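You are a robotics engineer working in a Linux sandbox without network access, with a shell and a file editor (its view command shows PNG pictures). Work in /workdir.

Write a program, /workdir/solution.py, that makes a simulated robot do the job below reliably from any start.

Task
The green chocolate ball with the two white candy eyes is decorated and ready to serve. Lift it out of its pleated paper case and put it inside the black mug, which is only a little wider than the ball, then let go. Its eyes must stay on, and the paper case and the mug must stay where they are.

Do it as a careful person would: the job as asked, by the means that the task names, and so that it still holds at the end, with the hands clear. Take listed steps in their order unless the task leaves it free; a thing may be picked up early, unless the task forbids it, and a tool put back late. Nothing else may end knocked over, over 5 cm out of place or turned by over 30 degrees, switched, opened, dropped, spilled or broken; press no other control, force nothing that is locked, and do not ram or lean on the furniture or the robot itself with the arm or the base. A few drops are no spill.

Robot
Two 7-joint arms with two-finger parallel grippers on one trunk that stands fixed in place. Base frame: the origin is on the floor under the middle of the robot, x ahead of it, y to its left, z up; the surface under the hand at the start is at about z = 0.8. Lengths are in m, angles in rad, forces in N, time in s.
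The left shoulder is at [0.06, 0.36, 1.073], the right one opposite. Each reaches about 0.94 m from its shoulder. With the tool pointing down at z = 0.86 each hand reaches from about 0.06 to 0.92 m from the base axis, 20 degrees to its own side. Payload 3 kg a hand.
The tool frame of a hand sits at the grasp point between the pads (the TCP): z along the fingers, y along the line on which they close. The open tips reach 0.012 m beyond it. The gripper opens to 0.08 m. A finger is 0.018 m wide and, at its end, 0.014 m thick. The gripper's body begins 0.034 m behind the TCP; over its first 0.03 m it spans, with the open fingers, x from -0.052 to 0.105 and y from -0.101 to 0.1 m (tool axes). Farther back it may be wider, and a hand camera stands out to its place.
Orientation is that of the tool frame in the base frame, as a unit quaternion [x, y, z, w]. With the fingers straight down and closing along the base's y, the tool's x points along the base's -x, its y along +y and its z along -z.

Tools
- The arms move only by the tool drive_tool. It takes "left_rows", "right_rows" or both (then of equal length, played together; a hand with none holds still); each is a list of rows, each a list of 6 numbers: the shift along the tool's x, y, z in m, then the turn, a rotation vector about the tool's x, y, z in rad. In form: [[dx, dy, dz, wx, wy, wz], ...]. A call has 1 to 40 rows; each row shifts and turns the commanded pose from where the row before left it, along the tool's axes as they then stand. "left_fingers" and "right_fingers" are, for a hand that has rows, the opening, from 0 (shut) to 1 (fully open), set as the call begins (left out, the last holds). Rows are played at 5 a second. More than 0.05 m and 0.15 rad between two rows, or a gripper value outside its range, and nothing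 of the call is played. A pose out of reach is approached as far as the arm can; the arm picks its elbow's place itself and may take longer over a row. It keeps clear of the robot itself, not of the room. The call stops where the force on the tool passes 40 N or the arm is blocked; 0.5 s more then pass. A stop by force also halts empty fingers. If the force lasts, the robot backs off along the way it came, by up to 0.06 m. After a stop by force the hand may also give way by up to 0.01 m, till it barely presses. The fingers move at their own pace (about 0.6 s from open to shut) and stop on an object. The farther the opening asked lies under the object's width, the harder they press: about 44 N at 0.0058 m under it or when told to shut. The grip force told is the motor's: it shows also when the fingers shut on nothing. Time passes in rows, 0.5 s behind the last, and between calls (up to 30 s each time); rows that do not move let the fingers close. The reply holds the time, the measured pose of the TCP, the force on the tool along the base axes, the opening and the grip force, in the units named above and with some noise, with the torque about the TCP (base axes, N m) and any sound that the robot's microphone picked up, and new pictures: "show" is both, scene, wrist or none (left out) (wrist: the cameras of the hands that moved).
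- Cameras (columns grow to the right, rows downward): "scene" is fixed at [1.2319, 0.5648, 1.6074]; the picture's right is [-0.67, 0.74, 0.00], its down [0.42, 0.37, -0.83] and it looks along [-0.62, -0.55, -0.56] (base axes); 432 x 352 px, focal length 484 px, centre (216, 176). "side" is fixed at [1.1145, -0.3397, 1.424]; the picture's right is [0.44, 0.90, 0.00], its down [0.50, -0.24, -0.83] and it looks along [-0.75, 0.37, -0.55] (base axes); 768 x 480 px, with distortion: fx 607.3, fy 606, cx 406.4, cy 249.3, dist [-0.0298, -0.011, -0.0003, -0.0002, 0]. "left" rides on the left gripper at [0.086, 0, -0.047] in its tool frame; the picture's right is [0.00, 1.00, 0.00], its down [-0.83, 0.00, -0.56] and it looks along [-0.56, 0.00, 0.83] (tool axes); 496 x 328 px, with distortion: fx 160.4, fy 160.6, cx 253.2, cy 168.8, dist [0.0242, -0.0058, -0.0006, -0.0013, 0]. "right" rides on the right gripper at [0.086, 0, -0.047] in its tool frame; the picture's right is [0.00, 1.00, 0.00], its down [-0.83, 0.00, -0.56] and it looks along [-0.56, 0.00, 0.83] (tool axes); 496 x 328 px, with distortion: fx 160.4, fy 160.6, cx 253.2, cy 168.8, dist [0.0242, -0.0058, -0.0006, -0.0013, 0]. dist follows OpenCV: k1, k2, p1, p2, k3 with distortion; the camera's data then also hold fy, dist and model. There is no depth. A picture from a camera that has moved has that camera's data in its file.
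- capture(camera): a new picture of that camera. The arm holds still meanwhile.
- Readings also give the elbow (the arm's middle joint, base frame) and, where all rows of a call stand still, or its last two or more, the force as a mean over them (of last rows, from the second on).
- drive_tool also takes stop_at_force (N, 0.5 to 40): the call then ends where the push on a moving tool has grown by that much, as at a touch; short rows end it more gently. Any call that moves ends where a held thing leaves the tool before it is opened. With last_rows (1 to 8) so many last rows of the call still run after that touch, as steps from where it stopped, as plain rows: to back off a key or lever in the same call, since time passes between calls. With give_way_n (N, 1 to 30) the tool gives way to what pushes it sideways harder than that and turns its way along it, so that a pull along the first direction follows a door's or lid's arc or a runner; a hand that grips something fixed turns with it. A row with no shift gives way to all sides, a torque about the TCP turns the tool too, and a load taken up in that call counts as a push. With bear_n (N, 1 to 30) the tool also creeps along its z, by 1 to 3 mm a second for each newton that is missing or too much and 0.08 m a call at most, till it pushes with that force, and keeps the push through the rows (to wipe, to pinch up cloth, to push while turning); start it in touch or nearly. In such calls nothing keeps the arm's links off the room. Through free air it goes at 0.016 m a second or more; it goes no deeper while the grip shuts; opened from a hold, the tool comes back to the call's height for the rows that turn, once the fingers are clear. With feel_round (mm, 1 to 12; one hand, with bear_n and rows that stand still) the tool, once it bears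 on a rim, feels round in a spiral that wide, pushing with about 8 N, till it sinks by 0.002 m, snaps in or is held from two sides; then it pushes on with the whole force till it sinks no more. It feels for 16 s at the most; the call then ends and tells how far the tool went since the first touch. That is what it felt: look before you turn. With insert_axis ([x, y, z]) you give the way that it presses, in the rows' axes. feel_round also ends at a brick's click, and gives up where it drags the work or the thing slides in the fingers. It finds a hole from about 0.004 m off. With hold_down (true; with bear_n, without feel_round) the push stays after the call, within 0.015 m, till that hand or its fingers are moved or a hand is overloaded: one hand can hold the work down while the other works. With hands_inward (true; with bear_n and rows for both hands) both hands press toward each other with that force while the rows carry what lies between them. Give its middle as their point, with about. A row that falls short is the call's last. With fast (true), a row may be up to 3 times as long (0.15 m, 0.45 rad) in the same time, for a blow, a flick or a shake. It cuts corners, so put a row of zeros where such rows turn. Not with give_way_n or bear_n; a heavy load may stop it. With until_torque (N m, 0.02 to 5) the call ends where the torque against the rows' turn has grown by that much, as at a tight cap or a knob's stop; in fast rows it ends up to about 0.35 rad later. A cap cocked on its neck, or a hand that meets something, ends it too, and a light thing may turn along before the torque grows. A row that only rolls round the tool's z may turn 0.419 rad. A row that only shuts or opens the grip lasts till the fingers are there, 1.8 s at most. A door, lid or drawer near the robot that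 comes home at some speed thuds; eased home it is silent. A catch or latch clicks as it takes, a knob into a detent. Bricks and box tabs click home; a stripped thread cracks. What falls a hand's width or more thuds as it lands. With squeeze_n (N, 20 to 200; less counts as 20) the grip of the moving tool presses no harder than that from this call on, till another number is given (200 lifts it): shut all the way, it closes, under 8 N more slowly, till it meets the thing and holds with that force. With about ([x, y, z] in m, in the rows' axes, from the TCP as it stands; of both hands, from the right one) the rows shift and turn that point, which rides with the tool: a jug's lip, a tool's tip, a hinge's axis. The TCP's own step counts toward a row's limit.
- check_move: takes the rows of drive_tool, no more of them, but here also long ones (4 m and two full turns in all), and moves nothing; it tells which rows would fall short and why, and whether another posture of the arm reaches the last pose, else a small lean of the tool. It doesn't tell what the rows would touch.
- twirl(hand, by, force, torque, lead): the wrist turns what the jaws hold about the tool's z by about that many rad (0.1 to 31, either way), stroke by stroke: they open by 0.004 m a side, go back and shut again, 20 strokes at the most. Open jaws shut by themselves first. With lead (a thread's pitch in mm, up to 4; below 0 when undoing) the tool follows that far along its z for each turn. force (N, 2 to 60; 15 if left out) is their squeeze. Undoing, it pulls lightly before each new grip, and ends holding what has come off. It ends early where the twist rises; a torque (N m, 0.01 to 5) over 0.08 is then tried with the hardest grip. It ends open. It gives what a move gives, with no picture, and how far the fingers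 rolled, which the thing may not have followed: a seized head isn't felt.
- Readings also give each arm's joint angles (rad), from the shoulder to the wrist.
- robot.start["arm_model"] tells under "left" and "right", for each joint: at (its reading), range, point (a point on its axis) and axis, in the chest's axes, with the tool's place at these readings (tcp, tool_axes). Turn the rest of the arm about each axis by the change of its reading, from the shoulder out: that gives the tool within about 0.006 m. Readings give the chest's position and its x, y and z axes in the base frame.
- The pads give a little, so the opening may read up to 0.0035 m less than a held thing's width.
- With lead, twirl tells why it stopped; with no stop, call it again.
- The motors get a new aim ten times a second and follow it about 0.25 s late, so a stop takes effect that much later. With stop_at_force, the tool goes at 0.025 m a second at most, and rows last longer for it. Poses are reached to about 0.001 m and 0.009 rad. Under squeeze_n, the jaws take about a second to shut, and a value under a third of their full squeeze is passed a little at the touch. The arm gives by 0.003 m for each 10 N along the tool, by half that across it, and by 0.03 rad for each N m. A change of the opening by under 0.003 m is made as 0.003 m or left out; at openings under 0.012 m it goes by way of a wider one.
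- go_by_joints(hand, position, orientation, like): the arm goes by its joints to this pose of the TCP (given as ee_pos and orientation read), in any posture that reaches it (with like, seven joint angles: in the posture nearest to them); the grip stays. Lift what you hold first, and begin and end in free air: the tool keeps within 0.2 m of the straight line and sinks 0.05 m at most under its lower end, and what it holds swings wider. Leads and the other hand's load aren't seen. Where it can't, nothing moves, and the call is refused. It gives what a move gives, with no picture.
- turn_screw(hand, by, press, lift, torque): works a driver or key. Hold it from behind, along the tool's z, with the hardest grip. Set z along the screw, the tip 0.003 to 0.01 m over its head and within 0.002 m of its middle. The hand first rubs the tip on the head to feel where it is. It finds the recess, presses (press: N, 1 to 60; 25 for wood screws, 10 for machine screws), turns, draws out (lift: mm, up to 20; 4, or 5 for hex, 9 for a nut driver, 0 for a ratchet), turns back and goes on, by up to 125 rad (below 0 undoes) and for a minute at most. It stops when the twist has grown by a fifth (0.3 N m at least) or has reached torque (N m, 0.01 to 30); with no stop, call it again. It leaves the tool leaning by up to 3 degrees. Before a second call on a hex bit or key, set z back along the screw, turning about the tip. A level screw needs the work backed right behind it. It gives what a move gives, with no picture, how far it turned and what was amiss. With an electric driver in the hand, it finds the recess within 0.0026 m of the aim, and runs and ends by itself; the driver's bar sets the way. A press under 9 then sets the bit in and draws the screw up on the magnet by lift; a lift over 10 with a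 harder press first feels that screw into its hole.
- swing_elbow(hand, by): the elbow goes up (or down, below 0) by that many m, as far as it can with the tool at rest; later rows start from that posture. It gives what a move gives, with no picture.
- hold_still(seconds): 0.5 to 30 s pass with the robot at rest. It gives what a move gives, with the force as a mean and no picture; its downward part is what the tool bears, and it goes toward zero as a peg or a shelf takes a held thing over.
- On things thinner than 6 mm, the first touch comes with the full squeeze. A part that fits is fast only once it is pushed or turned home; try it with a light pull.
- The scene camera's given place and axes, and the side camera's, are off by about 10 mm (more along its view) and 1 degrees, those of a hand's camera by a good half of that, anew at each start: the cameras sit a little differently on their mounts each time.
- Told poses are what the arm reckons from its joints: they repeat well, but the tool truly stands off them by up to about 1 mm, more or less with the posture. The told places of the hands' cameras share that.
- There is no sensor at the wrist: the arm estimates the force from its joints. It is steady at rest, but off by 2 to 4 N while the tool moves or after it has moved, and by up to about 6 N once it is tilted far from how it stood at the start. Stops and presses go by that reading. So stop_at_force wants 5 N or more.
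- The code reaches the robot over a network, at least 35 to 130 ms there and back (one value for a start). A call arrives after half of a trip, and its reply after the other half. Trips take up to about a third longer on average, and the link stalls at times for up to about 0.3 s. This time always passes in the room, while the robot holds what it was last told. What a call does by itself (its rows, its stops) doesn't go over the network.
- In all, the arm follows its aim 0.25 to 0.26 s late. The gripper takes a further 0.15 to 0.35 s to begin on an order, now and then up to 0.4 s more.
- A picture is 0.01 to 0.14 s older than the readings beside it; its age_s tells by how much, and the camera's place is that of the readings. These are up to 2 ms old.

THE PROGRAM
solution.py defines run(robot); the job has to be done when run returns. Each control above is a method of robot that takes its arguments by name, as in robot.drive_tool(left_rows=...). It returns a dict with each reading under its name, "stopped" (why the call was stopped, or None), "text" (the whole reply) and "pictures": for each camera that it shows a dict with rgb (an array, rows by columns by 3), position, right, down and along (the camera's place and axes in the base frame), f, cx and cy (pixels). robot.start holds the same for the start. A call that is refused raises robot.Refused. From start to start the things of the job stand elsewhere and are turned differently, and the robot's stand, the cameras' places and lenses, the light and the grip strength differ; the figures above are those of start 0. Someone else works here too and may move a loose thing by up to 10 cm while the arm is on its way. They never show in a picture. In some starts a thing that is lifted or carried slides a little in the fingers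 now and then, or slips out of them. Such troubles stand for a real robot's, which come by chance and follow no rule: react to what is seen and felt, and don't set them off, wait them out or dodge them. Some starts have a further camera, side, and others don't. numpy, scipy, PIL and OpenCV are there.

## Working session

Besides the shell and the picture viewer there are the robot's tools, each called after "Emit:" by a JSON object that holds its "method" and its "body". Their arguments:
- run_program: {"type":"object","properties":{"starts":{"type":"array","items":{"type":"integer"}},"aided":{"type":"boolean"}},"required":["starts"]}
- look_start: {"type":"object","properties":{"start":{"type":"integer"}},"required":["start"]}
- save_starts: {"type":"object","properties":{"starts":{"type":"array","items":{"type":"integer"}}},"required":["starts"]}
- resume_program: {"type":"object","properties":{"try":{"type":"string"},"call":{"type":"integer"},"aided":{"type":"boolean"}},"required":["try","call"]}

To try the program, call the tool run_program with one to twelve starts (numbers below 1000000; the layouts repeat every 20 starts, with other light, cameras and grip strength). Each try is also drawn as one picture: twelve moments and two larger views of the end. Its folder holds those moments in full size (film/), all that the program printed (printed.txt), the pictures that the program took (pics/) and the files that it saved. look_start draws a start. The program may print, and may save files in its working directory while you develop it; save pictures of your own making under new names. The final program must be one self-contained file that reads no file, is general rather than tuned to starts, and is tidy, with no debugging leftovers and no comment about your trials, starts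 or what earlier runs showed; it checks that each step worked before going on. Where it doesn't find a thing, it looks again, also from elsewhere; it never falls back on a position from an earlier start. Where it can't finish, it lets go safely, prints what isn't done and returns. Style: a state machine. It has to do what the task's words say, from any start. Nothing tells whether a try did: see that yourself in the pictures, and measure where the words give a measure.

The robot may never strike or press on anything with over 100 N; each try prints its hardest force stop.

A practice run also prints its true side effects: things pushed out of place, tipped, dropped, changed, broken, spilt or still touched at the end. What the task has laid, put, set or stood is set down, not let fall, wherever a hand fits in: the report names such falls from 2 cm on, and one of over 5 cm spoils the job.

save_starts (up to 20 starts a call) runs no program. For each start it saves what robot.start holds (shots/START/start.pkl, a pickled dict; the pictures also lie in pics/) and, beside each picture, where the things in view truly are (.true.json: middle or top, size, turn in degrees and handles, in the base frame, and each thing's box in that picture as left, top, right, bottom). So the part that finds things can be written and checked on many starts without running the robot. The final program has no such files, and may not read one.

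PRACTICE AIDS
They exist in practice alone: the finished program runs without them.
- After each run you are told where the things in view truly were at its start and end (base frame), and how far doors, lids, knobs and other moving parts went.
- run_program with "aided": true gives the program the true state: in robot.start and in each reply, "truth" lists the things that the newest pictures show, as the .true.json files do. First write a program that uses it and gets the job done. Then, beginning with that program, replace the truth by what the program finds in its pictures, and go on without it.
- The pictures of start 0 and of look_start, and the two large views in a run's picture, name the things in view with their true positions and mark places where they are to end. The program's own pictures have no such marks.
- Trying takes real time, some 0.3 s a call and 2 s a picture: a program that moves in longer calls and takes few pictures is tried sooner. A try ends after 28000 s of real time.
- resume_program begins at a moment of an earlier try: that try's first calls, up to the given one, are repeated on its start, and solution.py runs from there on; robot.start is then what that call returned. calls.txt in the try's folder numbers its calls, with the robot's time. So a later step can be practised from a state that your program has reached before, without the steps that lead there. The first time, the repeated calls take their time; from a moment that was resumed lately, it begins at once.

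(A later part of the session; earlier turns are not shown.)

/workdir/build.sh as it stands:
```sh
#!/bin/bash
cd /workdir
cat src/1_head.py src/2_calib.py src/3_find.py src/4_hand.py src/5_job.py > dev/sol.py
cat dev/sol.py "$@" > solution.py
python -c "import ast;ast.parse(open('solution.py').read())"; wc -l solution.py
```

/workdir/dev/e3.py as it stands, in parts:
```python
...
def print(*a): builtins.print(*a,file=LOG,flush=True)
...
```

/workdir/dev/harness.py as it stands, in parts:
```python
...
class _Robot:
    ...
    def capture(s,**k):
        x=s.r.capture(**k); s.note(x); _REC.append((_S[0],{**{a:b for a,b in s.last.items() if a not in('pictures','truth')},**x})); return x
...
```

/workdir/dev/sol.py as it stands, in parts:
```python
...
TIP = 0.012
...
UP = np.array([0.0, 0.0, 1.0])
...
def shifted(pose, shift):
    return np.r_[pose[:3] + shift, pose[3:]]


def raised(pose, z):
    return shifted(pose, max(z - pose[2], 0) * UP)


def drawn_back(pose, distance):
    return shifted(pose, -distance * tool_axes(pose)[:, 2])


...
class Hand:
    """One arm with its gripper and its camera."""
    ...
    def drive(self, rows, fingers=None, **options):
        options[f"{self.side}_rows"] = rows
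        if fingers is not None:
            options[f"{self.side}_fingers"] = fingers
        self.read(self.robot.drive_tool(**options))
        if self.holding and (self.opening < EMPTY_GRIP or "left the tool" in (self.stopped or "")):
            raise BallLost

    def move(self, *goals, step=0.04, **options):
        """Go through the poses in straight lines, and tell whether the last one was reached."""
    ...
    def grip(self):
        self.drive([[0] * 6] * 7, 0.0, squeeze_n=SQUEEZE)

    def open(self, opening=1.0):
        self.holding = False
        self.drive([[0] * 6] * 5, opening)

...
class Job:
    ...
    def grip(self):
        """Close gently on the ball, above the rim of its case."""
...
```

```bash
cd /workdir; cat > dev/e7.py <<'EOF'


def run(robot):
    np.set_printoptions(precision=4, suppress=True)
    h=Hand(robot,'left')
    def show(tag):
        x=robot.capture(camera='left'); T={t['name']:t for t in x['truth']}
        b=T.get('chocolate bomb with eyes'); c=T.get('paper case of the bomb with eyes')
        print(tag,h.pose[:3],'tips',round(h.pose[2]+TIP*h.axes[2,2],4),h.opening,h.stopped and h.stopped[:20],b and (b['centre'],b['foot_top_z']),c and (c['centre'],c['foot_top_z'],c['tilt']),x.get('left_force'))
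    h.move(drawn_back(h.pose,0.03))
    p=np.array([0.810,0.054,0.848,-0.9,0,0])
    h.move(raised(p,0.875),p,step=0.01); show('start')
    h.open(0.87); show('narrowed')
    for f in (6,10,15,22):
        h.move(shifted(p,-0.012*UP),step=0.001,stop_at_force=f); show(f'pressed {f}')
        h.move(p); h.move(p); show('back')
    h.open(); h.move(shifted(p,-0.003*UP))
    h.grip(); show('gripped')
    h.move(drawn_back(p,0.053),step=0.01); show('lifted')
EOF
./build.sh dev/e7.py
```

```text
1135 solution.py
```

Emit:
{"method": "resume_program", "body": {"try": "019_start112", "call": 67, "aided": true}}

```text
start 112: the program ran to its end; ended at 184 s after 31 calls; force stops 0; side effects: case was pushed out of place; bomb is still touched; picture: runs/021_start112/film.png
truly, at the start (base frame, m): chocolate bomb with eyes middle [0.811, 0.053, 0.833], turned -90.0 degrees; mug middle [0.477, -0.229, 0.847], turned 171.0 degrees; left eye of the bomb middle [0.805, 0.06, 0.866], turned -79.0 degrees; skeleton hand ornament middle [0.798, 0.218, 0.821], turned -90.0 degrees; right eye of the bomb middle [0.813, 0.044, 0.866], turned -116.0 degrees; round piping nozzle middle [0.672, -0.394, 0.814], turned -4.0 degrees; paper case of the bomb with eyes middle [0.812, 0.05, 0.815], turned -70.0 degrees; round-tip piping bag middle [0.669, -0.488, 0.82]; food brush middle [0.883, 0.02, 0.842], turned -111.0 degrees; resin skull middle [0.984, 0.262, 0.875], turned -50.0 degrees; bat stopper middle [0.959, 0.003, 0.934], turned -95.0 degrees; grass piping nozzle middle [0.751, -0.394, 0.814], turned -177.0 degrees; string lights middle [0.911, 0.078, 0.81]; small bowl middle [0.867, -0.006, 0.82], turned -90.0 degrees; tall flameless candle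 middle [1.009, 0.115, 0.895], turned -90.0 degrees; short flameless candle middle [0.848, -0.188, 0.875], turned -50.0 degrees
truly, at the end (base frame, m): chocolate bomb with eyes middle [0.809, 0.054, 0.88], turned -104.0 degrees; mug middle [0.477, -0.229, 0.847], turned 171.0 degrees; left eye of the bomb middle [0.804, 0.062, 0.913], turned -93.0 degrees; right eye of the bomb middle [0.808, 0.045, 0.913], turned -130.0 degrees; paper case of the bomb with eyes middle [0.808, 0.052, 0.864], turned -84.0 degrees; food brush middle [0.883, 0.02, 0.842], turned -111.0 degrees; small bowl middle [0.867, -0.006, 0.82], turned -90.0 degrees; string lights middle [0.911, 0.078, 0.81]; lace cloth middle [0.936, 0.08, 0.8], its own corners [[0.638, 0.48, 0.8], [0.638, -0.32, 0.8], [1.235, -0.32, 0.8], [1.235, 0.48, 0.8]], 100% lying open; bat stopper middle [0.959, 0.003, 0.934], turned -95.0 degrees; potion bottle middle [0.959, 0.003, 0.858], turned -95.0 degrees; skeleton hand ornament middle [0.798, 0.218, 0.821], turned -90.0 degrees; tall flameless candle middle [1.009, 0.115, 0.895], turned -90.0 degrees; potion bottle middle [0.956, -0.122, 0.864], turned -108.0 degrees; skull stopper middle [0.956, -0.122, 0.945], turned -108.0 degrees; short flameless candle middle [0.848, -0.188, 0.875], turned -50.0 degrees
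start [0.8094 0.0548 0.8756] tips 0.8636 0.08 None ([0.81, 0.055, 0.833], [0.8, 0.865]) ([0.81, 0.053, 0.817], [0.801, 0.832], 1) None
narrowed [0.8093 0.0548 0.8759] tips 0.8639 0.0698 None ([0.81, 0.055, 0.833], [0.8, 0.865]) ([0.81, 0.053, 0.817], [0.801, 0.832], 1) None
pressed 6 [0.808  0.0549 0.8426] tips 0.8306 0.0698 stopped in row 37 (l ([0.81, 0.055, 0.833], [0.8, 0.865]) ([0.811, 0.053, 0.816], [0.801, 0.831], 0) None
back [0.8077 0.054  0.8483] tips 0.8363 0.0698 None ([0.81, 0.055, 0.833], [0.8, 0.865]) ([0.811, 0.053, 0.816], [0.802, 0.831], 0) None
pressed 10 [0.8075 0.0542 0.8428] tips 0.8308 0.0698 stopped in row 12 (l ([0.811, 0.055, 0.833], [0.8, 0.865]) ([0.812, 0.052, 0.816], [0.802, 0.831], 0) None
back [0.8082 0.0546 0.847 ] tips 0.835 0.0698 None ([0.812, 0.053, 0.833], [0.8, 0.865]) ([0.813, 0.051, 0.816], [0.802, 0.831], 0) None
pressed 15 [0.8074 0.0555 0.8427] tips 0.8307 0.0698 stopped in row 11 (l ([0.812, 0.053, 0.833], [0.8, 0.865]) ([0.812, 0.051, 0.816], [0.801, 0.831], 0) None
back [0.8087 0.0556 0.8493] tips 0.8373 0.0698 None ([0.812, 0.053, 0.833], [0.8, 0.865]) ([0.812, 0.051, 0.816], [0.802, 0.831], 0) None
pressed 22 [0.8092 0.055  0.8425] tips 0.8305 0.0698 None ([0.813, 0.053, 0.832], [0.8, 0.865]) ([0.813, 0.051, 0.816], [0.801, 0.831], 0) None
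back [0.8073 0.0554 0.8431] tips 0.8311 0.0698 None ([0.812, 0.054, 0.832], [0.8, 0.865]) ([0.812, 0.052, 0.816], [0.801, 0.831], 0) None
gripped [0.8075 0.0555 0.8432] tips 0.8312 0.0628 None ([0.808, 0.055, 0.833], [0.8, 0.865]) ([0.808, 0.053, 0.816], [0.802, 0.831], 0) None
lifted [0.8078 0.055  0.8899] tips 0.8779 0.0628 None ([0.809, 0.054, 0.88], [0.848, 0.913]) ([0.808, 0.052, 0.864], [0.849, 0.879], 0) None
```

```bash
cd /workdir; cat > dev/e8.py <<'EOF'


def run(robot):
    h=Hand(robot,'left') if 'left_ee_pos' in robot.start else None
    print(robot.start['text'][:260].replace('\n',' '))
    x=robot.capture(camera='left'); T={t['name']:t for t in x['truth']}
    b=T.get('chocolate bomb with eyes'); c=T.get('paper case of the bomb with eyes')
    print(h.pose,h.opening,b and (b['centre'],b['foot_top_z']),c and (c['centre'],c['foot_top_z'],c['tilt']))
EOF
./build.sh dev/e8.py
```

```text
1124 solution.py
```

Emit:
{"method": "resume_program", "body": {"try": "019_start112", "call": 23, "aided": true}}

```text
start 112: the program ran to its end; ended at 47 s after 1 calls; force stops 0; side effects: stuck eye is still touched; stuck eye is still touched; picture: runs/022_start112/film.png
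truly, at the start (base frame, m): chocolate bomb with eyes middle [0.811, 0.053, 0.833], turned -90.0 degrees; mug middle [0.477, -0.229, 0.847], turned 171.0 degrees; left eye of the bomb middle [0.805, 0.06, 0.866], turned -79.0 degrees; skeleton hand ornament middle [0.798, 0.218, 0.821], turned -90.0 degrees; right eye of the bomb middle [0.813, 0.044, 0.866], turned -116.0 degrees; round piping nozzle middle [0.672, -0.394, 0.814], turned -4.0 degrees; paper case of the bomb with eyes middle [0.812, 0.05, 0.815], turned -70.0 degrees; round-tip piping bag middle [0.669, -0.488, 0.82]; food brush middle [0.883, 0.02, 0.842], turned -111.0 degrees; resin skull middle [0.984, 0.262, 0.875], turned -50.0 degrees; bat stopper middle [0.959, 0.003, 0.934], turned -95.0 degrees; grass piping nozzle middle [0.751, -0.394, 0.814], turned -177.0 degrees; string lights middle [0.911, 0.078, 0.81]; small bowl middle [0.867, -0.006, 0.82], turned -90.0 degrees; tall flameless candle middle [1.009, 0.115, 0.895], turned -90.0 degrees; short flameless candle middle [0.848, -0.188, 0.875], turned -50.0 degrees
truly, at the end (base frame, m): chocolate bomb with eyes middle [0.811, 0.056, 0.833], turned -90.0 degrees; mug middle [0.477, -0.229, 0.847], turned 171.0 degrees; left eye of the bomb middle [0.805, 0.063, 0.866], turned -79.0 degrees; right eye of the bomb middle [0.813, 0.046, 0.865], turned -116.0 degrees; paper case of the bomb with eyes middle [0.812, 0.052, 0.816], turned -70.0 degrees; food brush middle [0.883, 0.02, 0.842], turned -111.0 degrees; small bowl middle [0.867, -0.006, 0.82], turned -90.0 degrees; string lights middle [0.911, 0.078, 0.81]; lace cloth middle [0.936, 0.08, 0.8], its own corners [[0.638, 0.48, 0.8], [0.638, -0.32, 0.8], [1.235, -0.32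, 0.8], [1.235, 0.48, 0.8]], 100% lying open; potion bottle middle [0.959, 0.003, 0.858], turned -95.0 degrees; bat stopper middle [0.959, 0.003, 0.934], turned -95.0 degrees; skeleton hand ornament middle [0.798, 0.218, 0.821], turned -90.0 degrees; tall flameless candle middle [1.009, 0.115, 0.895], turned -90.0 degrees; potion bottle middle [0.956, -0.122, 0.864], turned -108.0 degrees; skull stopper middle [0.956, -0.122, 0.945], turned -108.0 degrees; short flameless candle middle [0.848, -0.188, 0.875], turned -50.0 degrees
clock: 47.0 left_ee_pos: [0.8103, 0.0561, 0.8792] left_orientation: [0.405, 0.912, -0.024, 0.055] left_force: [0.7, -0.6, -0.8] left_wrist_torque: [0.16, 0.15, -0.01] left_opening: 0.0511 left_grasp_force: 0.0 left_joint angles: [0.468, 1.061, -0.175, 0.935, 0
[ 0.8103      0.0561      0.8792     -0.83583816  0.08112596 -0.0885946 ] 0.0511 ([0.811, 0.056, 0.833], [0.8, 0.865]) ([0.812, 0.052, 0.816], [0.802, 0.831], 0)
```

Emit:
{"method": "resume_program", "body": {"try": "019_start112", "call": 45, "aided": true}}

```text
start 112: the program ran to its end; ended at 95 s after 1 calls; force stops 0; side effects: bomb is still touched; picture: runs/023_start112/film.png
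truly, at the start (base frame, m): chocolate bomb with eyes middle [0.811, 0.053, 0.833], turned -90.0 degrees; mug middle [0.477, -0.229, 0.847], turned 171.0 degrees; left eye of the bomb middle [0.805, 0.06, 0.866], turned -79.0 degrees; skeleton hand ornament middle [0.798, 0.218, 0.821], turned -90.0 degrees; right eye of the bomb middle [0.813, 0.044, 0.866], turned -116.0 degrees; round piping nozzle middle [0.672, -0.394, 0.814], turned -4.0 degrees; paper case of the bomb with eyes middle [0.812, 0.05, 0.815], turned -70.0 degrees; round-tip piping bag middle [0.669, -0.488, 0.82]; food brush middle [0.883, 0.02, 0.842], turned -111.0 degrees; resin skull middle [0.984, 0.262, 0.875], turned -50.0 degrees; bat stopper middle [0.959, 0.003, 0.934], turned -95.0 degrees; grass piping nozzle middle [0.751, -0.394, 0.814], turned -177.0 degrees; string lights middle [0.911, 0.078, 0.81]; small bowl middle [0.867, -0.006, 0.82], turned -90.0 degrees; tall flameless candle middle [1.009, 0.115, 0.895], turned -90.0 degrees; short flameless candle middle [0.848, -0.188, 0.875], turned -50.0 degrees
truly, at the end (base frame, m): chocolate bomb with eyes middle [0.811, 0.057, 0.833], turned -90.0 degrees; mug middle [0.477, -0.229, 0.847], turned 171.0 degrees; left eye of the bomb middle [0.805, 0.064, 0.865], turned -79.0 degrees; right eye of the bomb middle [0.813, 0.048, 0.865], turned -116.0 degrees; paper case of the bomb with eyes middle [0.812, 0.054, 0.817], turned -70.0 degrees; food brush middle [0.883, 0.02, 0.842], turned -111.0 degrees; small bowl middle [0.867, -0.006, 0.82], turned -90.0 degrees; string lights middle [0.911, 0.078, 0.81]; lace cloth middle [0.936, 0.08, 0.8], its own corners [[0.638, 0.48, 0.8], [0.638, -0.32, 0.8], [1.235, -0.32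, 0.8], [1.235, 0.48, 0.8]], 100% lying open; potion bottle middle [0.959, 0.003, 0.858], turned -95.0 degrees; skeleton hand ornament middle [0.798, 0.218, 0.821], turned -90.0 degrees; bat stopper middle [0.959, 0.003, 0.934], turned -95.0 degrees; tall flameless candle middle [1.009, 0.115, 0.895], turned -90.0 degrees; potion bottle middle [0.956, -0.122, 0.864], turned -108.0 degrees; short flameless candle middle [0.848, -0.188, 0.875], turned -50.0 degrees; skull stopper middle [0.956, -0.122, 0.945], turned -108.0 degrees
clock: 94.7 left_ee_pos: [0.8107, 0.0565, 0.8455] left_orientation: [0.044, 0.997, -0.003, 0.061] left_force: [-0.3, -0.3, 0.0] left_mean force: [-0.25, -0.16, 0.03] left_wrist_torque: [0.03, 0.0, 0.12] left_opening: 0.0628 left_grasp_force: 17.1 left_joint an
[ 0.8107      0.0565      0.8455     -0.08820756  0.12171237 -0.01138202] 0.0628 ([0.811, 0.057, 0.833], [0.8, 0.865]) ([0.812, 0.054, 0.817], [0.801, 0.833], 2)
```

Emit:
{"method": "resume_program", "body": {"try": "019_start112", "call": 46, "aided": true}}

```text
start 112: the program ran to its end; ended at 97 s after 1 calls; force stops 0; side effects: case was pushed out of place; bomb is still touched; picture: runs/024_start112/film.png
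truly, at the start (base frame, m): chocolate bomb with eyes middle [0.811, 0.053, 0.833], turned -90.0 degrees; mug middle [0.477, -0.229, 0.847], turned 171.0 degrees; left eye of the bomb middle [0.805, 0.06, 0.866], turned -79.0 degrees; skeleton hand ornament middle [0.798, 0.218, 0.821], turned -90.0 degrees; right eye of the bomb middle [0.813, 0.044, 0.866], turned -116.0 degrees; round piping nozzle middle [0.672, -0.394, 0.814], turned -4.0 degrees; paper case of the bomb with eyes middle [0.812, 0.05, 0.815], turned -70.0 degrees; round-tip piping bag middle [0.669, -0.488, 0.82]; food brush middle [0.883, 0.02, 0.842], turned -111.0 degrees; resin skull middle [0.984, 0.262, 0.875], turned -50.0 degrees; bat stopper middle [0.959, 0.003, 0.934], turned -95.0 degrees; grass piping nozzle middle [0.751, -0.394, 0.814], turned -177.0 degrees; string lights middle [0.911, 0.078, 0.81]; small bowl middle [0.867, -0.006, 0.82], turned -90.0 degrees; tall flameless candle middle [1.009, 0.115, 0.895], turned -90.0 degrees; short flameless candle middle [0.848, -0.188, 0.875], turned -50.0 degrees
truly, at the end (base frame, m): chocolate bomb with eyes middle [0.806, 0.058, 0.885], turned -90.0 degrees; mug middle [0.477, -0.229, 0.847], turned 171.0 degrees; left eye of the bomb middle [0.8, 0.065, 0.918], turned -79.0 degrees; right eye of the bomb middle [0.807, 0.049, 0.918], turned -116.0 degrees; paper case of the bomb with eyes middle [0.806, 0.055, 0.869], turned -70.0 degrees; food brush middle [0.883, 0.02, 0.842], turned -111.0 degrees; small bowl middle [0.867, -0.006, 0.82], turned -90.0 degrees; string lights middle [0.911, 0.078, 0.81]; lace cloth middle [0.936, 0.08, 0.8], its own corners [[0.638, 0.48, 0.8], [0.638, -0.32, 0.8], [1.235, -0.32, 0.8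], [1.235, 0.48, 0.8]], 100% lying open; bat stopper middle [0.959, 0.003, 0.934], turned -95.0 degrees; potion bottle middle [0.959, 0.003, 0.858], turned -95.0 degrees; skeleton hand ornament middle [0.798, 0.218, 0.821], turned -90.0 degrees; tall flameless candle middle [1.009, 0.115, 0.895], turned -90.0 degrees; skull stopper middle [0.956, -0.122, 0.945], turned -108.0 degrees; potion bottle middle [0.956, -0.122, 0.864], turned -108.0 degrees; short flameless candle middle [0.848, -0.188, 0.875], turned -50.0 degrees
clock: 96.6 left_ee_pos: [0.8047, 0.0576, 0.8978] left_orientation: [0.045, 0.997, -0.001, 0.058] left_force: [0.7, 0.2, 0.7] left_wrist_torque: [0.0, -0.04, -0.16] left_opening: 0.0628 left_grasp_force: 17.7 left_joint angles: [0.572, 1.018, -0.321, 0.997, 0.
[ 0.8047      0.0576      0.8978     -0.09020959  0.11589175 -0.00723458] 0.0628 ([0.805, 0.058, 0.885], [0.853, 0.918]) ([0.806, 0.055, 0.87], [0.854, 0.885], 1)
```

```bash
cd /workdir; cat > dev/e7.py <<'EOF'


def run(robot):
    np.set_printoptions(precision=4, suppress=True)
    h=Hand(robot,'left'); K={}
    def show(tag):
        x=robot.capture(camera='left'); T={t['name']:t for t in x['truth']}
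        b=T.get('chocolate bomb with eyes'); c=T.get('paper case of the bomb with eyes'); K['b']=b and b['centre']; K['c']=c and c['centre']
        print(tag,h.pose[:3],'tips',round(h.pose[2]+TIP*h.axes[2,2],4),h.opening,h.stopped and h.stopped[:20],b and (b['centre'],b['foot_top_z']),c and (c['centre'],c['foot_top_z'],c['tilt']))
    p=np.array([0.74,0.054,0.85,h.pose[3],0,0])
    q=h.pose.copy(); q[:2]=p[:2]; h.move(q); h.move(raised(q,0)-np.r_[0,0,0.05,0,0,0],step=0.01,stop_at_force=5); h.open(); show('down')
    h.move(drawn_back(h.pose,0.03))
    p[:2]=K['c'][:2]
    h.move(raised(p,0.875),p,step=0.01); show('start')
    h.open(0.87)
    for f in (12,20,28,36):
        h.move(shifted(p,-0.022*UP),step=0.001,stop_at_force=f); show(f'pressed {f}')
        print(robot.hold_still(seconds=0.5)['left_force'])
        h.move(p); h.move(p); show('back')
EOF
./build.sh dev/e7.py
```

```text
1135 solution.py
```

Emit:
{"method": "resume_program", "body": {"try": "019_start112", "call": 46, "aided": true}}

```text
start 112: the program ran to its end; ended at 146 s after 32 calls; force stops 0; side effects: case is still touched; picture: runs/025_start112/film.png
truly, at the start (base frame, m): chocolate bomb with eyes middle [0.811, 0.053, 0.833], turned -90.0 degrees; mug middle [0.477, -0.229, 0.847], turned 171.0 degrees; left eye of the bomb middle [0.805, 0.06, 0.866], turned -79.0 degrees; skeleton hand ornament middle [0.798, 0.218, 0.821], turned -90.0 degrees; right eye of the bomb middle [0.813, 0.044, 0.866], turned -116.0 degrees; round piping nozzle middle [0.672, -0.394, 0.814], turned -4.0 degrees; paper case of the bomb with eyes middle [0.812, 0.05, 0.815], turned -70.0 degrees; round-tip piping bag middle [0.669, -0.488, 0.82]; food brush middle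 [0.883, 0.02, 0.842], turned -111.0 degrees; resin skull middle [0.984, 0.262, 0.875], turned -50.0 degrees; bat stopper middle [0.959, 0.003, 0.934], turned -95.0 degrees; grass piping nozzle middle [0.751, -0.394, 0.814], turned -177.0 degrees; string lights middle [0.911, 0.078, 0.81]; small bowl middle [0.867, -0.006, 0.82], turned -90.0 degrees; tall flameless candle middle [1.009, 0.115, 0.895], turned -90.0 degrees; short flameless candle middle [0.848, -0.188, 0.875], turned -50.0 degrees
truly, at the end (base frame, m): chocolate bomb with eyes middle [0.811, 0.057, 0.832], turned -101.0 degrees; mug middle [0.477, -0.229, 0.847], turned 171.0 degrees; right eye of the bomb middle [0.81, 0.048, 0.865], turned -126.0 degrees; left eye of the bomb middle [0.805, 0.065, 0.865], turned -90.0 degrees; paper case of the bomb with eyes middle [0.811, 0.055, 0.816], turned -81.0 degrees; food brush middle [0.883, 0.02, 0.842], turned -111.0 degrees; small bowl middle [0.867, -0.006, 0.82], turned -90.0 degrees; string lights middle [0.911, 0.078, 0.81]; lace cloth middle [0.937, 0.08, 0.8], its own corners [[0.638, 0.48, 0.8], [0.638, -0.32, 0.8], [1.235, -0.32, 0.8], [1.235, 0.48, 0.8]], 100% lying open; potion bottle middle [0.959, 0.003, 0.858], turned -95.0 degrees; skeleton hand ornament middle [0.798, 0.218, 0.821], turned -90.0 degrees; bat stopper middle [0.959, 0.003, 0.934], turned -95.0 degrees; tall flameless candle middle [1.009, 0.115, 0.895], turned -90.0 degrees; potion bottle middle [0.956, -0.122, 0.864], turned -108.0 degrees; short flameless candle middle [0.848, -0.188, 0.875], turned -50.0 degrees; skull stopper middle [0.956, -0.122, 0.945], turned -108.0 degrees
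down [0.7403 0.0534 0.8291] tips 0.8172 0.08 None ([0.81, 0.056, 0.833], [0.8, 0.865]) ([0.81, 0.053, 0.817], [0.801, 0.832], 1)
start [0.8064 0.0528 0.8745] tips 0.8625 0.08 None ([0.81, 0.056, 0.833], [0.8, 0.865]) ([0.81, 0.053, 0.817], [0.801, 0.832], 1)
pressed 12 [0.807  0.0534 0.8425] tips 0.8305 0.0698 stopped in row 37 (l ([0.812, 0.055, 0.833], [0.8, 0.865]) ([0.812, 0.052, 0.816], [0.802, 0.831], 0)
[0.9, -1.2, -0.8]
back [0.8082 0.0533 0.8514] tips 0.8394 0.0698 None ([0.812, 0.057, 0.833], [0.8, 0.865]) ([0.812, 0.055, 0.817], [0.802, 0.831], 0)
pressed 20 [0.8086 0.0546 0.8428] tips 0.8308 0.0698 stopped in row 22 (l ([0.812, 0.057, 0.832], [0.8, 0.865]) ([0.812, 0.055, 0.816], [0.801, 0.831], 0)
[0.0, -0.6, 4.3]
back [0.8074 0.0538 0.85  ] tips 0.838 0.0698 None ([0.811, 0.056, 0.833], [0.8, 0.865]) ([0.811, 0.054, 0.816], [0.802, 0.831], 0)
pressed 28 [0.8086 0.0534 0.8423] tips 0.8303 0.0698 None ([0.812, 0.056, 0.832], [0.8, 0.865]) ([0.812, 0.054, 0.816], [0.801, 0.831], 1)
[-0.6, 0.0, 18.4]
back [0.8069 0.0538 0.8428] tips 0.8308 0.0698 None ([0.811, 0.056, 0.833], [0.8, 0.865]) ([0.811, 0.054, 0.816], [0.801, 0.831], 1)
pressed 36 [0.8077 0.0539 0.8423] tips 0.8303 0.0698 None ([0.811, 0.056, 0.832], [0.8, 0.865]) ([0.811, 0.055, 0.816], [0.801, 0.831], 1)
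[-1.3, 1.5, 25.5]
back [0.8072 0.0546 0.8423] tips 0.8303 0.0698 None ([0.811, 0.057, 0.832], [0.8, 0.865]) ([0.811, 0.055, 0.816], [0.801, 0.831], 1)
```

```bash
cd /workdir; cat > dev/e7.py <<'EOF'


def run(robot):
    np.set_printoptions(precision=4, suppress=True)
    h=Hand(robot,'left'); K={}
    def show(tag):
        x=robot.capture(camera='left'); T={t['name']:t for t in x['truth']}
        b=T.get('chocolate bomb with eyes'); c=T.get('paper case of the bomb with eyes'); K['b']=b and b['centre']; K['c']=c and c['centre']
        print(tag,'tips',round(h.pose[2]+TIP*h.axes[2,2],4),h.opening,h.stopped and h.stopped[:20],b and (b['centre'],b['tilt']),c and (c['centre'],c['tilt']))
    p=np.array([0.70,0.054,0.9,h.pose[3],0,0])
    h.move(p,step=0.02); h.move(shifted(p,-0.06*UP),step=0.01,stop_at_force=5); h.open(); show('down')
    p[:3]=[*K['c'][:2],0.847]
    h.move(raised(p,0.875),p,step=0.01); h.open(0.87)
    Z=[[0]*6]
    def up():
        h.drive([[0,0,-0.01,0,0,0]]*2); h.open(); p[:2]=K['b'][:2]; h.move(p); h.move(p)
    h.drive(Z*10,bear_n=30); show('bear30')
    h.drive([[0,0,0,0,0,0.1]]*3+[[0,0,0,0,0,-0.1]]*6+[[0,0,0,0,0,0.1]]*3,bear_n=30); show('bear30 yaw')
    h.drive([[0,0,0,0.03,0,0]]*2+[[0,0,0,-0.03,0,0]]*4+[[0,0,0,0.03,0,0]]*2,bear_n=30); show('bear30 rockx')
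    up(); show('up')
    h.move(shifted(p,0.001*UP)); h.grip(); show('grip')
    for ax,name,a in ((3,'x',0.04),(4,'y',0.1)):
        r=np.eye(6)[ax]*a
        for s in (1,-1):
            h.drive([(s*r).tolist()]*4,bear_n=10,about=[0,0,0.015]); show(f'rock {name}{s}')
            h.drive([(-s*r).tolist()]*4,bear_n=10,about=[0,0,0.015]); show('  back')
    h.drive([[0,0,-0.01,0,0,0]]*3); show('lifted')
EOF
./build.sh dev/e7.py
```

```text
1143 solution.py
```

Emit:
{"method": "resume_program", "body": {"try": "019_start112", "call": 69, "aided": true}}

```text
start 112: the program ran to its end; ended at 189 s after 38 calls; force stops 0; side effects: case was pushed out of place; bomb is still touched; picture: runs/026_start112/film.png
truly, at the start (base frame, m): chocolate bomb with eyes middle [0.811, 0.053, 0.833], turned -90.0 degrees; mug middle [0.477, -0.229, 0.847], turned 171.0 degrees; left eye of the bomb middle [0.805, 0.06, 0.866], turned -79.0 degrees; skeleton hand ornament middle [0.798, 0.218, 0.821], turned -90.0 degrees; right eye of the bomb middle [0.813, 0.044, 0.866], turned -116.0 degrees; round piping nozzle middle [0.672, -0.394, 0.814], turned -4.0 degrees; paper case of the bomb with eyes middle [0.812, 0.05, 0.815], turned -70.0 degrees; round-tip piping bag middle [0.669, -0.488, 0.82]; food brush middle [0.883, 0.02, 0.842], turned -111.0 degrees; resin skull middle [0.984, 0.262, 0.875], turned -50.0 degrees; bat stopper middle [0.959, 0.003, 0.934], turned -95.0 degrees; grass piping nozzle middle [0.751, -0.394, 0.814], turned -177.0 degrees; string lights middle [0.911, 0.078, 0.81]; small bowl middle [0.867, -0.006, 0.82], turned -90.0 degrees; tall flameless candle middle [1.009, 0.115, 0.895], turned -90.0 degrees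; short flameless candle middle [0.848, -0.188, 0.875], turned -50.0 degrees
truly, at the end (base frame, m): chocolate bomb with eyes middle [0.694, 0.054, 0.856], turned -86.0 degrees; mug middle [0.477, -0.229, 0.847], turned 171.0 degrees; right eye of the bomb middle [0.698, 0.044, 0.889], turned -112.0 degrees; left eye of the bomb middle [0.689, 0.059, 0.89], turned -74.0 degrees; paper case of the bomb with eyes middle [0.694, 0.052, 0.841], turned -66.0 degrees; small bowl middle [0.867, -0.006, 0.82], turned -90.0 degrees; food brush middle [0.883, 0.02, 0.842], turned -111.0 degrees; skeleton hand ornament middle [0.798, 0.218, 0.821], turned -90.0 degrees; string lights middle [0.911, 0.078, 0.81]; lace cloth middle [0.937, 0.08, 0.8], its own corners [[0.637, 0.475, 0.8], [0.637, -0.314, 0.8], [1.235, -0.32, 0.8], [1.235, 0.48, 0.8]], 100% lying open; potion bottle middle [0.959, 0.003, 0.858], turned -95.0 degrees; bat stopper middle [0.959, 0.003, 0.934], turned -95.0 degrees; short flameless candle middle [0.848, -0.188, 0.875], turned -50.0 degrees; potion bottle middle [0.956, -0.122, 0.864], turned -108.0 degrees; tall flameless candle middle [1.009, 0.115, 0.895], turned -90.0 degrees; skull stopper middle [0.956, -0.122, 0.945], turned -108.0 degrees
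down tips 0.8337 0.0796 None ([0.693, 0.055, 0.833], 0) ([0.694, 0.053, 0.816], 1)
bear30 tips 0.83 0.0694 None ([0.696, 0.053, 0.832], 0) ([0.697, 0.051, 0.816], 0)
bear30 yaw tips 0.8301 0.0698 None ([0.697, 0.052, 0.832], 0) ([0.698, 0.05, 0.816], 0)
bear30 rockx tips 0.8302 0.0698 None ([0.697, 0.053, 0.832], 0) ([0.698, 0.051, 0.816], 0)
up tips 0.835 0.0796 None ([0.694, 0.055, 0.833], 0) ([0.695, 0.053, 0.816], 0)
grip tips 0.8357 0.0624 None ([0.694, 0.054, 0.833], 0) ([0.695, 0.052, 0.817], 0)
rock x1 tips 0.8365 0.0624 None ([0.696, 0.053, 0.833], 8) ([0.697, 0.049, 0.818], 8)
  back tips 0.8353 0.0624 None ([0.695, 0.051, 0.832], 0) ([0.696, 0.049, 0.816], 0)
rock x-1 tips 0.8368 0.0624 None ([0.696, 0.051, 0.833], 9) ([0.697, 0.051, 0.818], 9)
  back tips 0.8356 0.0624 None ([0.696, 0.054, 0.832], 0) ([0.697, 0.052, 0.816], 0)
rock y1 tips 0.8346 0.0624 None ([0.696, 0.052, 0.832], 1) ([0.696, 0.051, 0.816], 2)
  back tips 0.8353 0.0624 None ([0.697, 0.052, 0.833], 3) ([0.698, 0.05, 0.817], 3)
rock y-1 tips 0.8367 0.0624 None ([0.696, 0.052, 0.833], 5) ([0.698, 0.05, 0.817], 5)
  back tips 0.835 0.0624 None ([0.695, 0.052, 0.832], 2) ([0.695, 0.051, 0.817], 2)
lifted tips 0.8589 0.0624 None ([0.694, 0.053, 0.856], 2) ([0.694, 0.052, 0.841], 2)
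```

```bash
cd /workdir; ./build.sh; cmp solution.py dev/final_v1.py && echo same
```

```text
1116 solution.py
same
```

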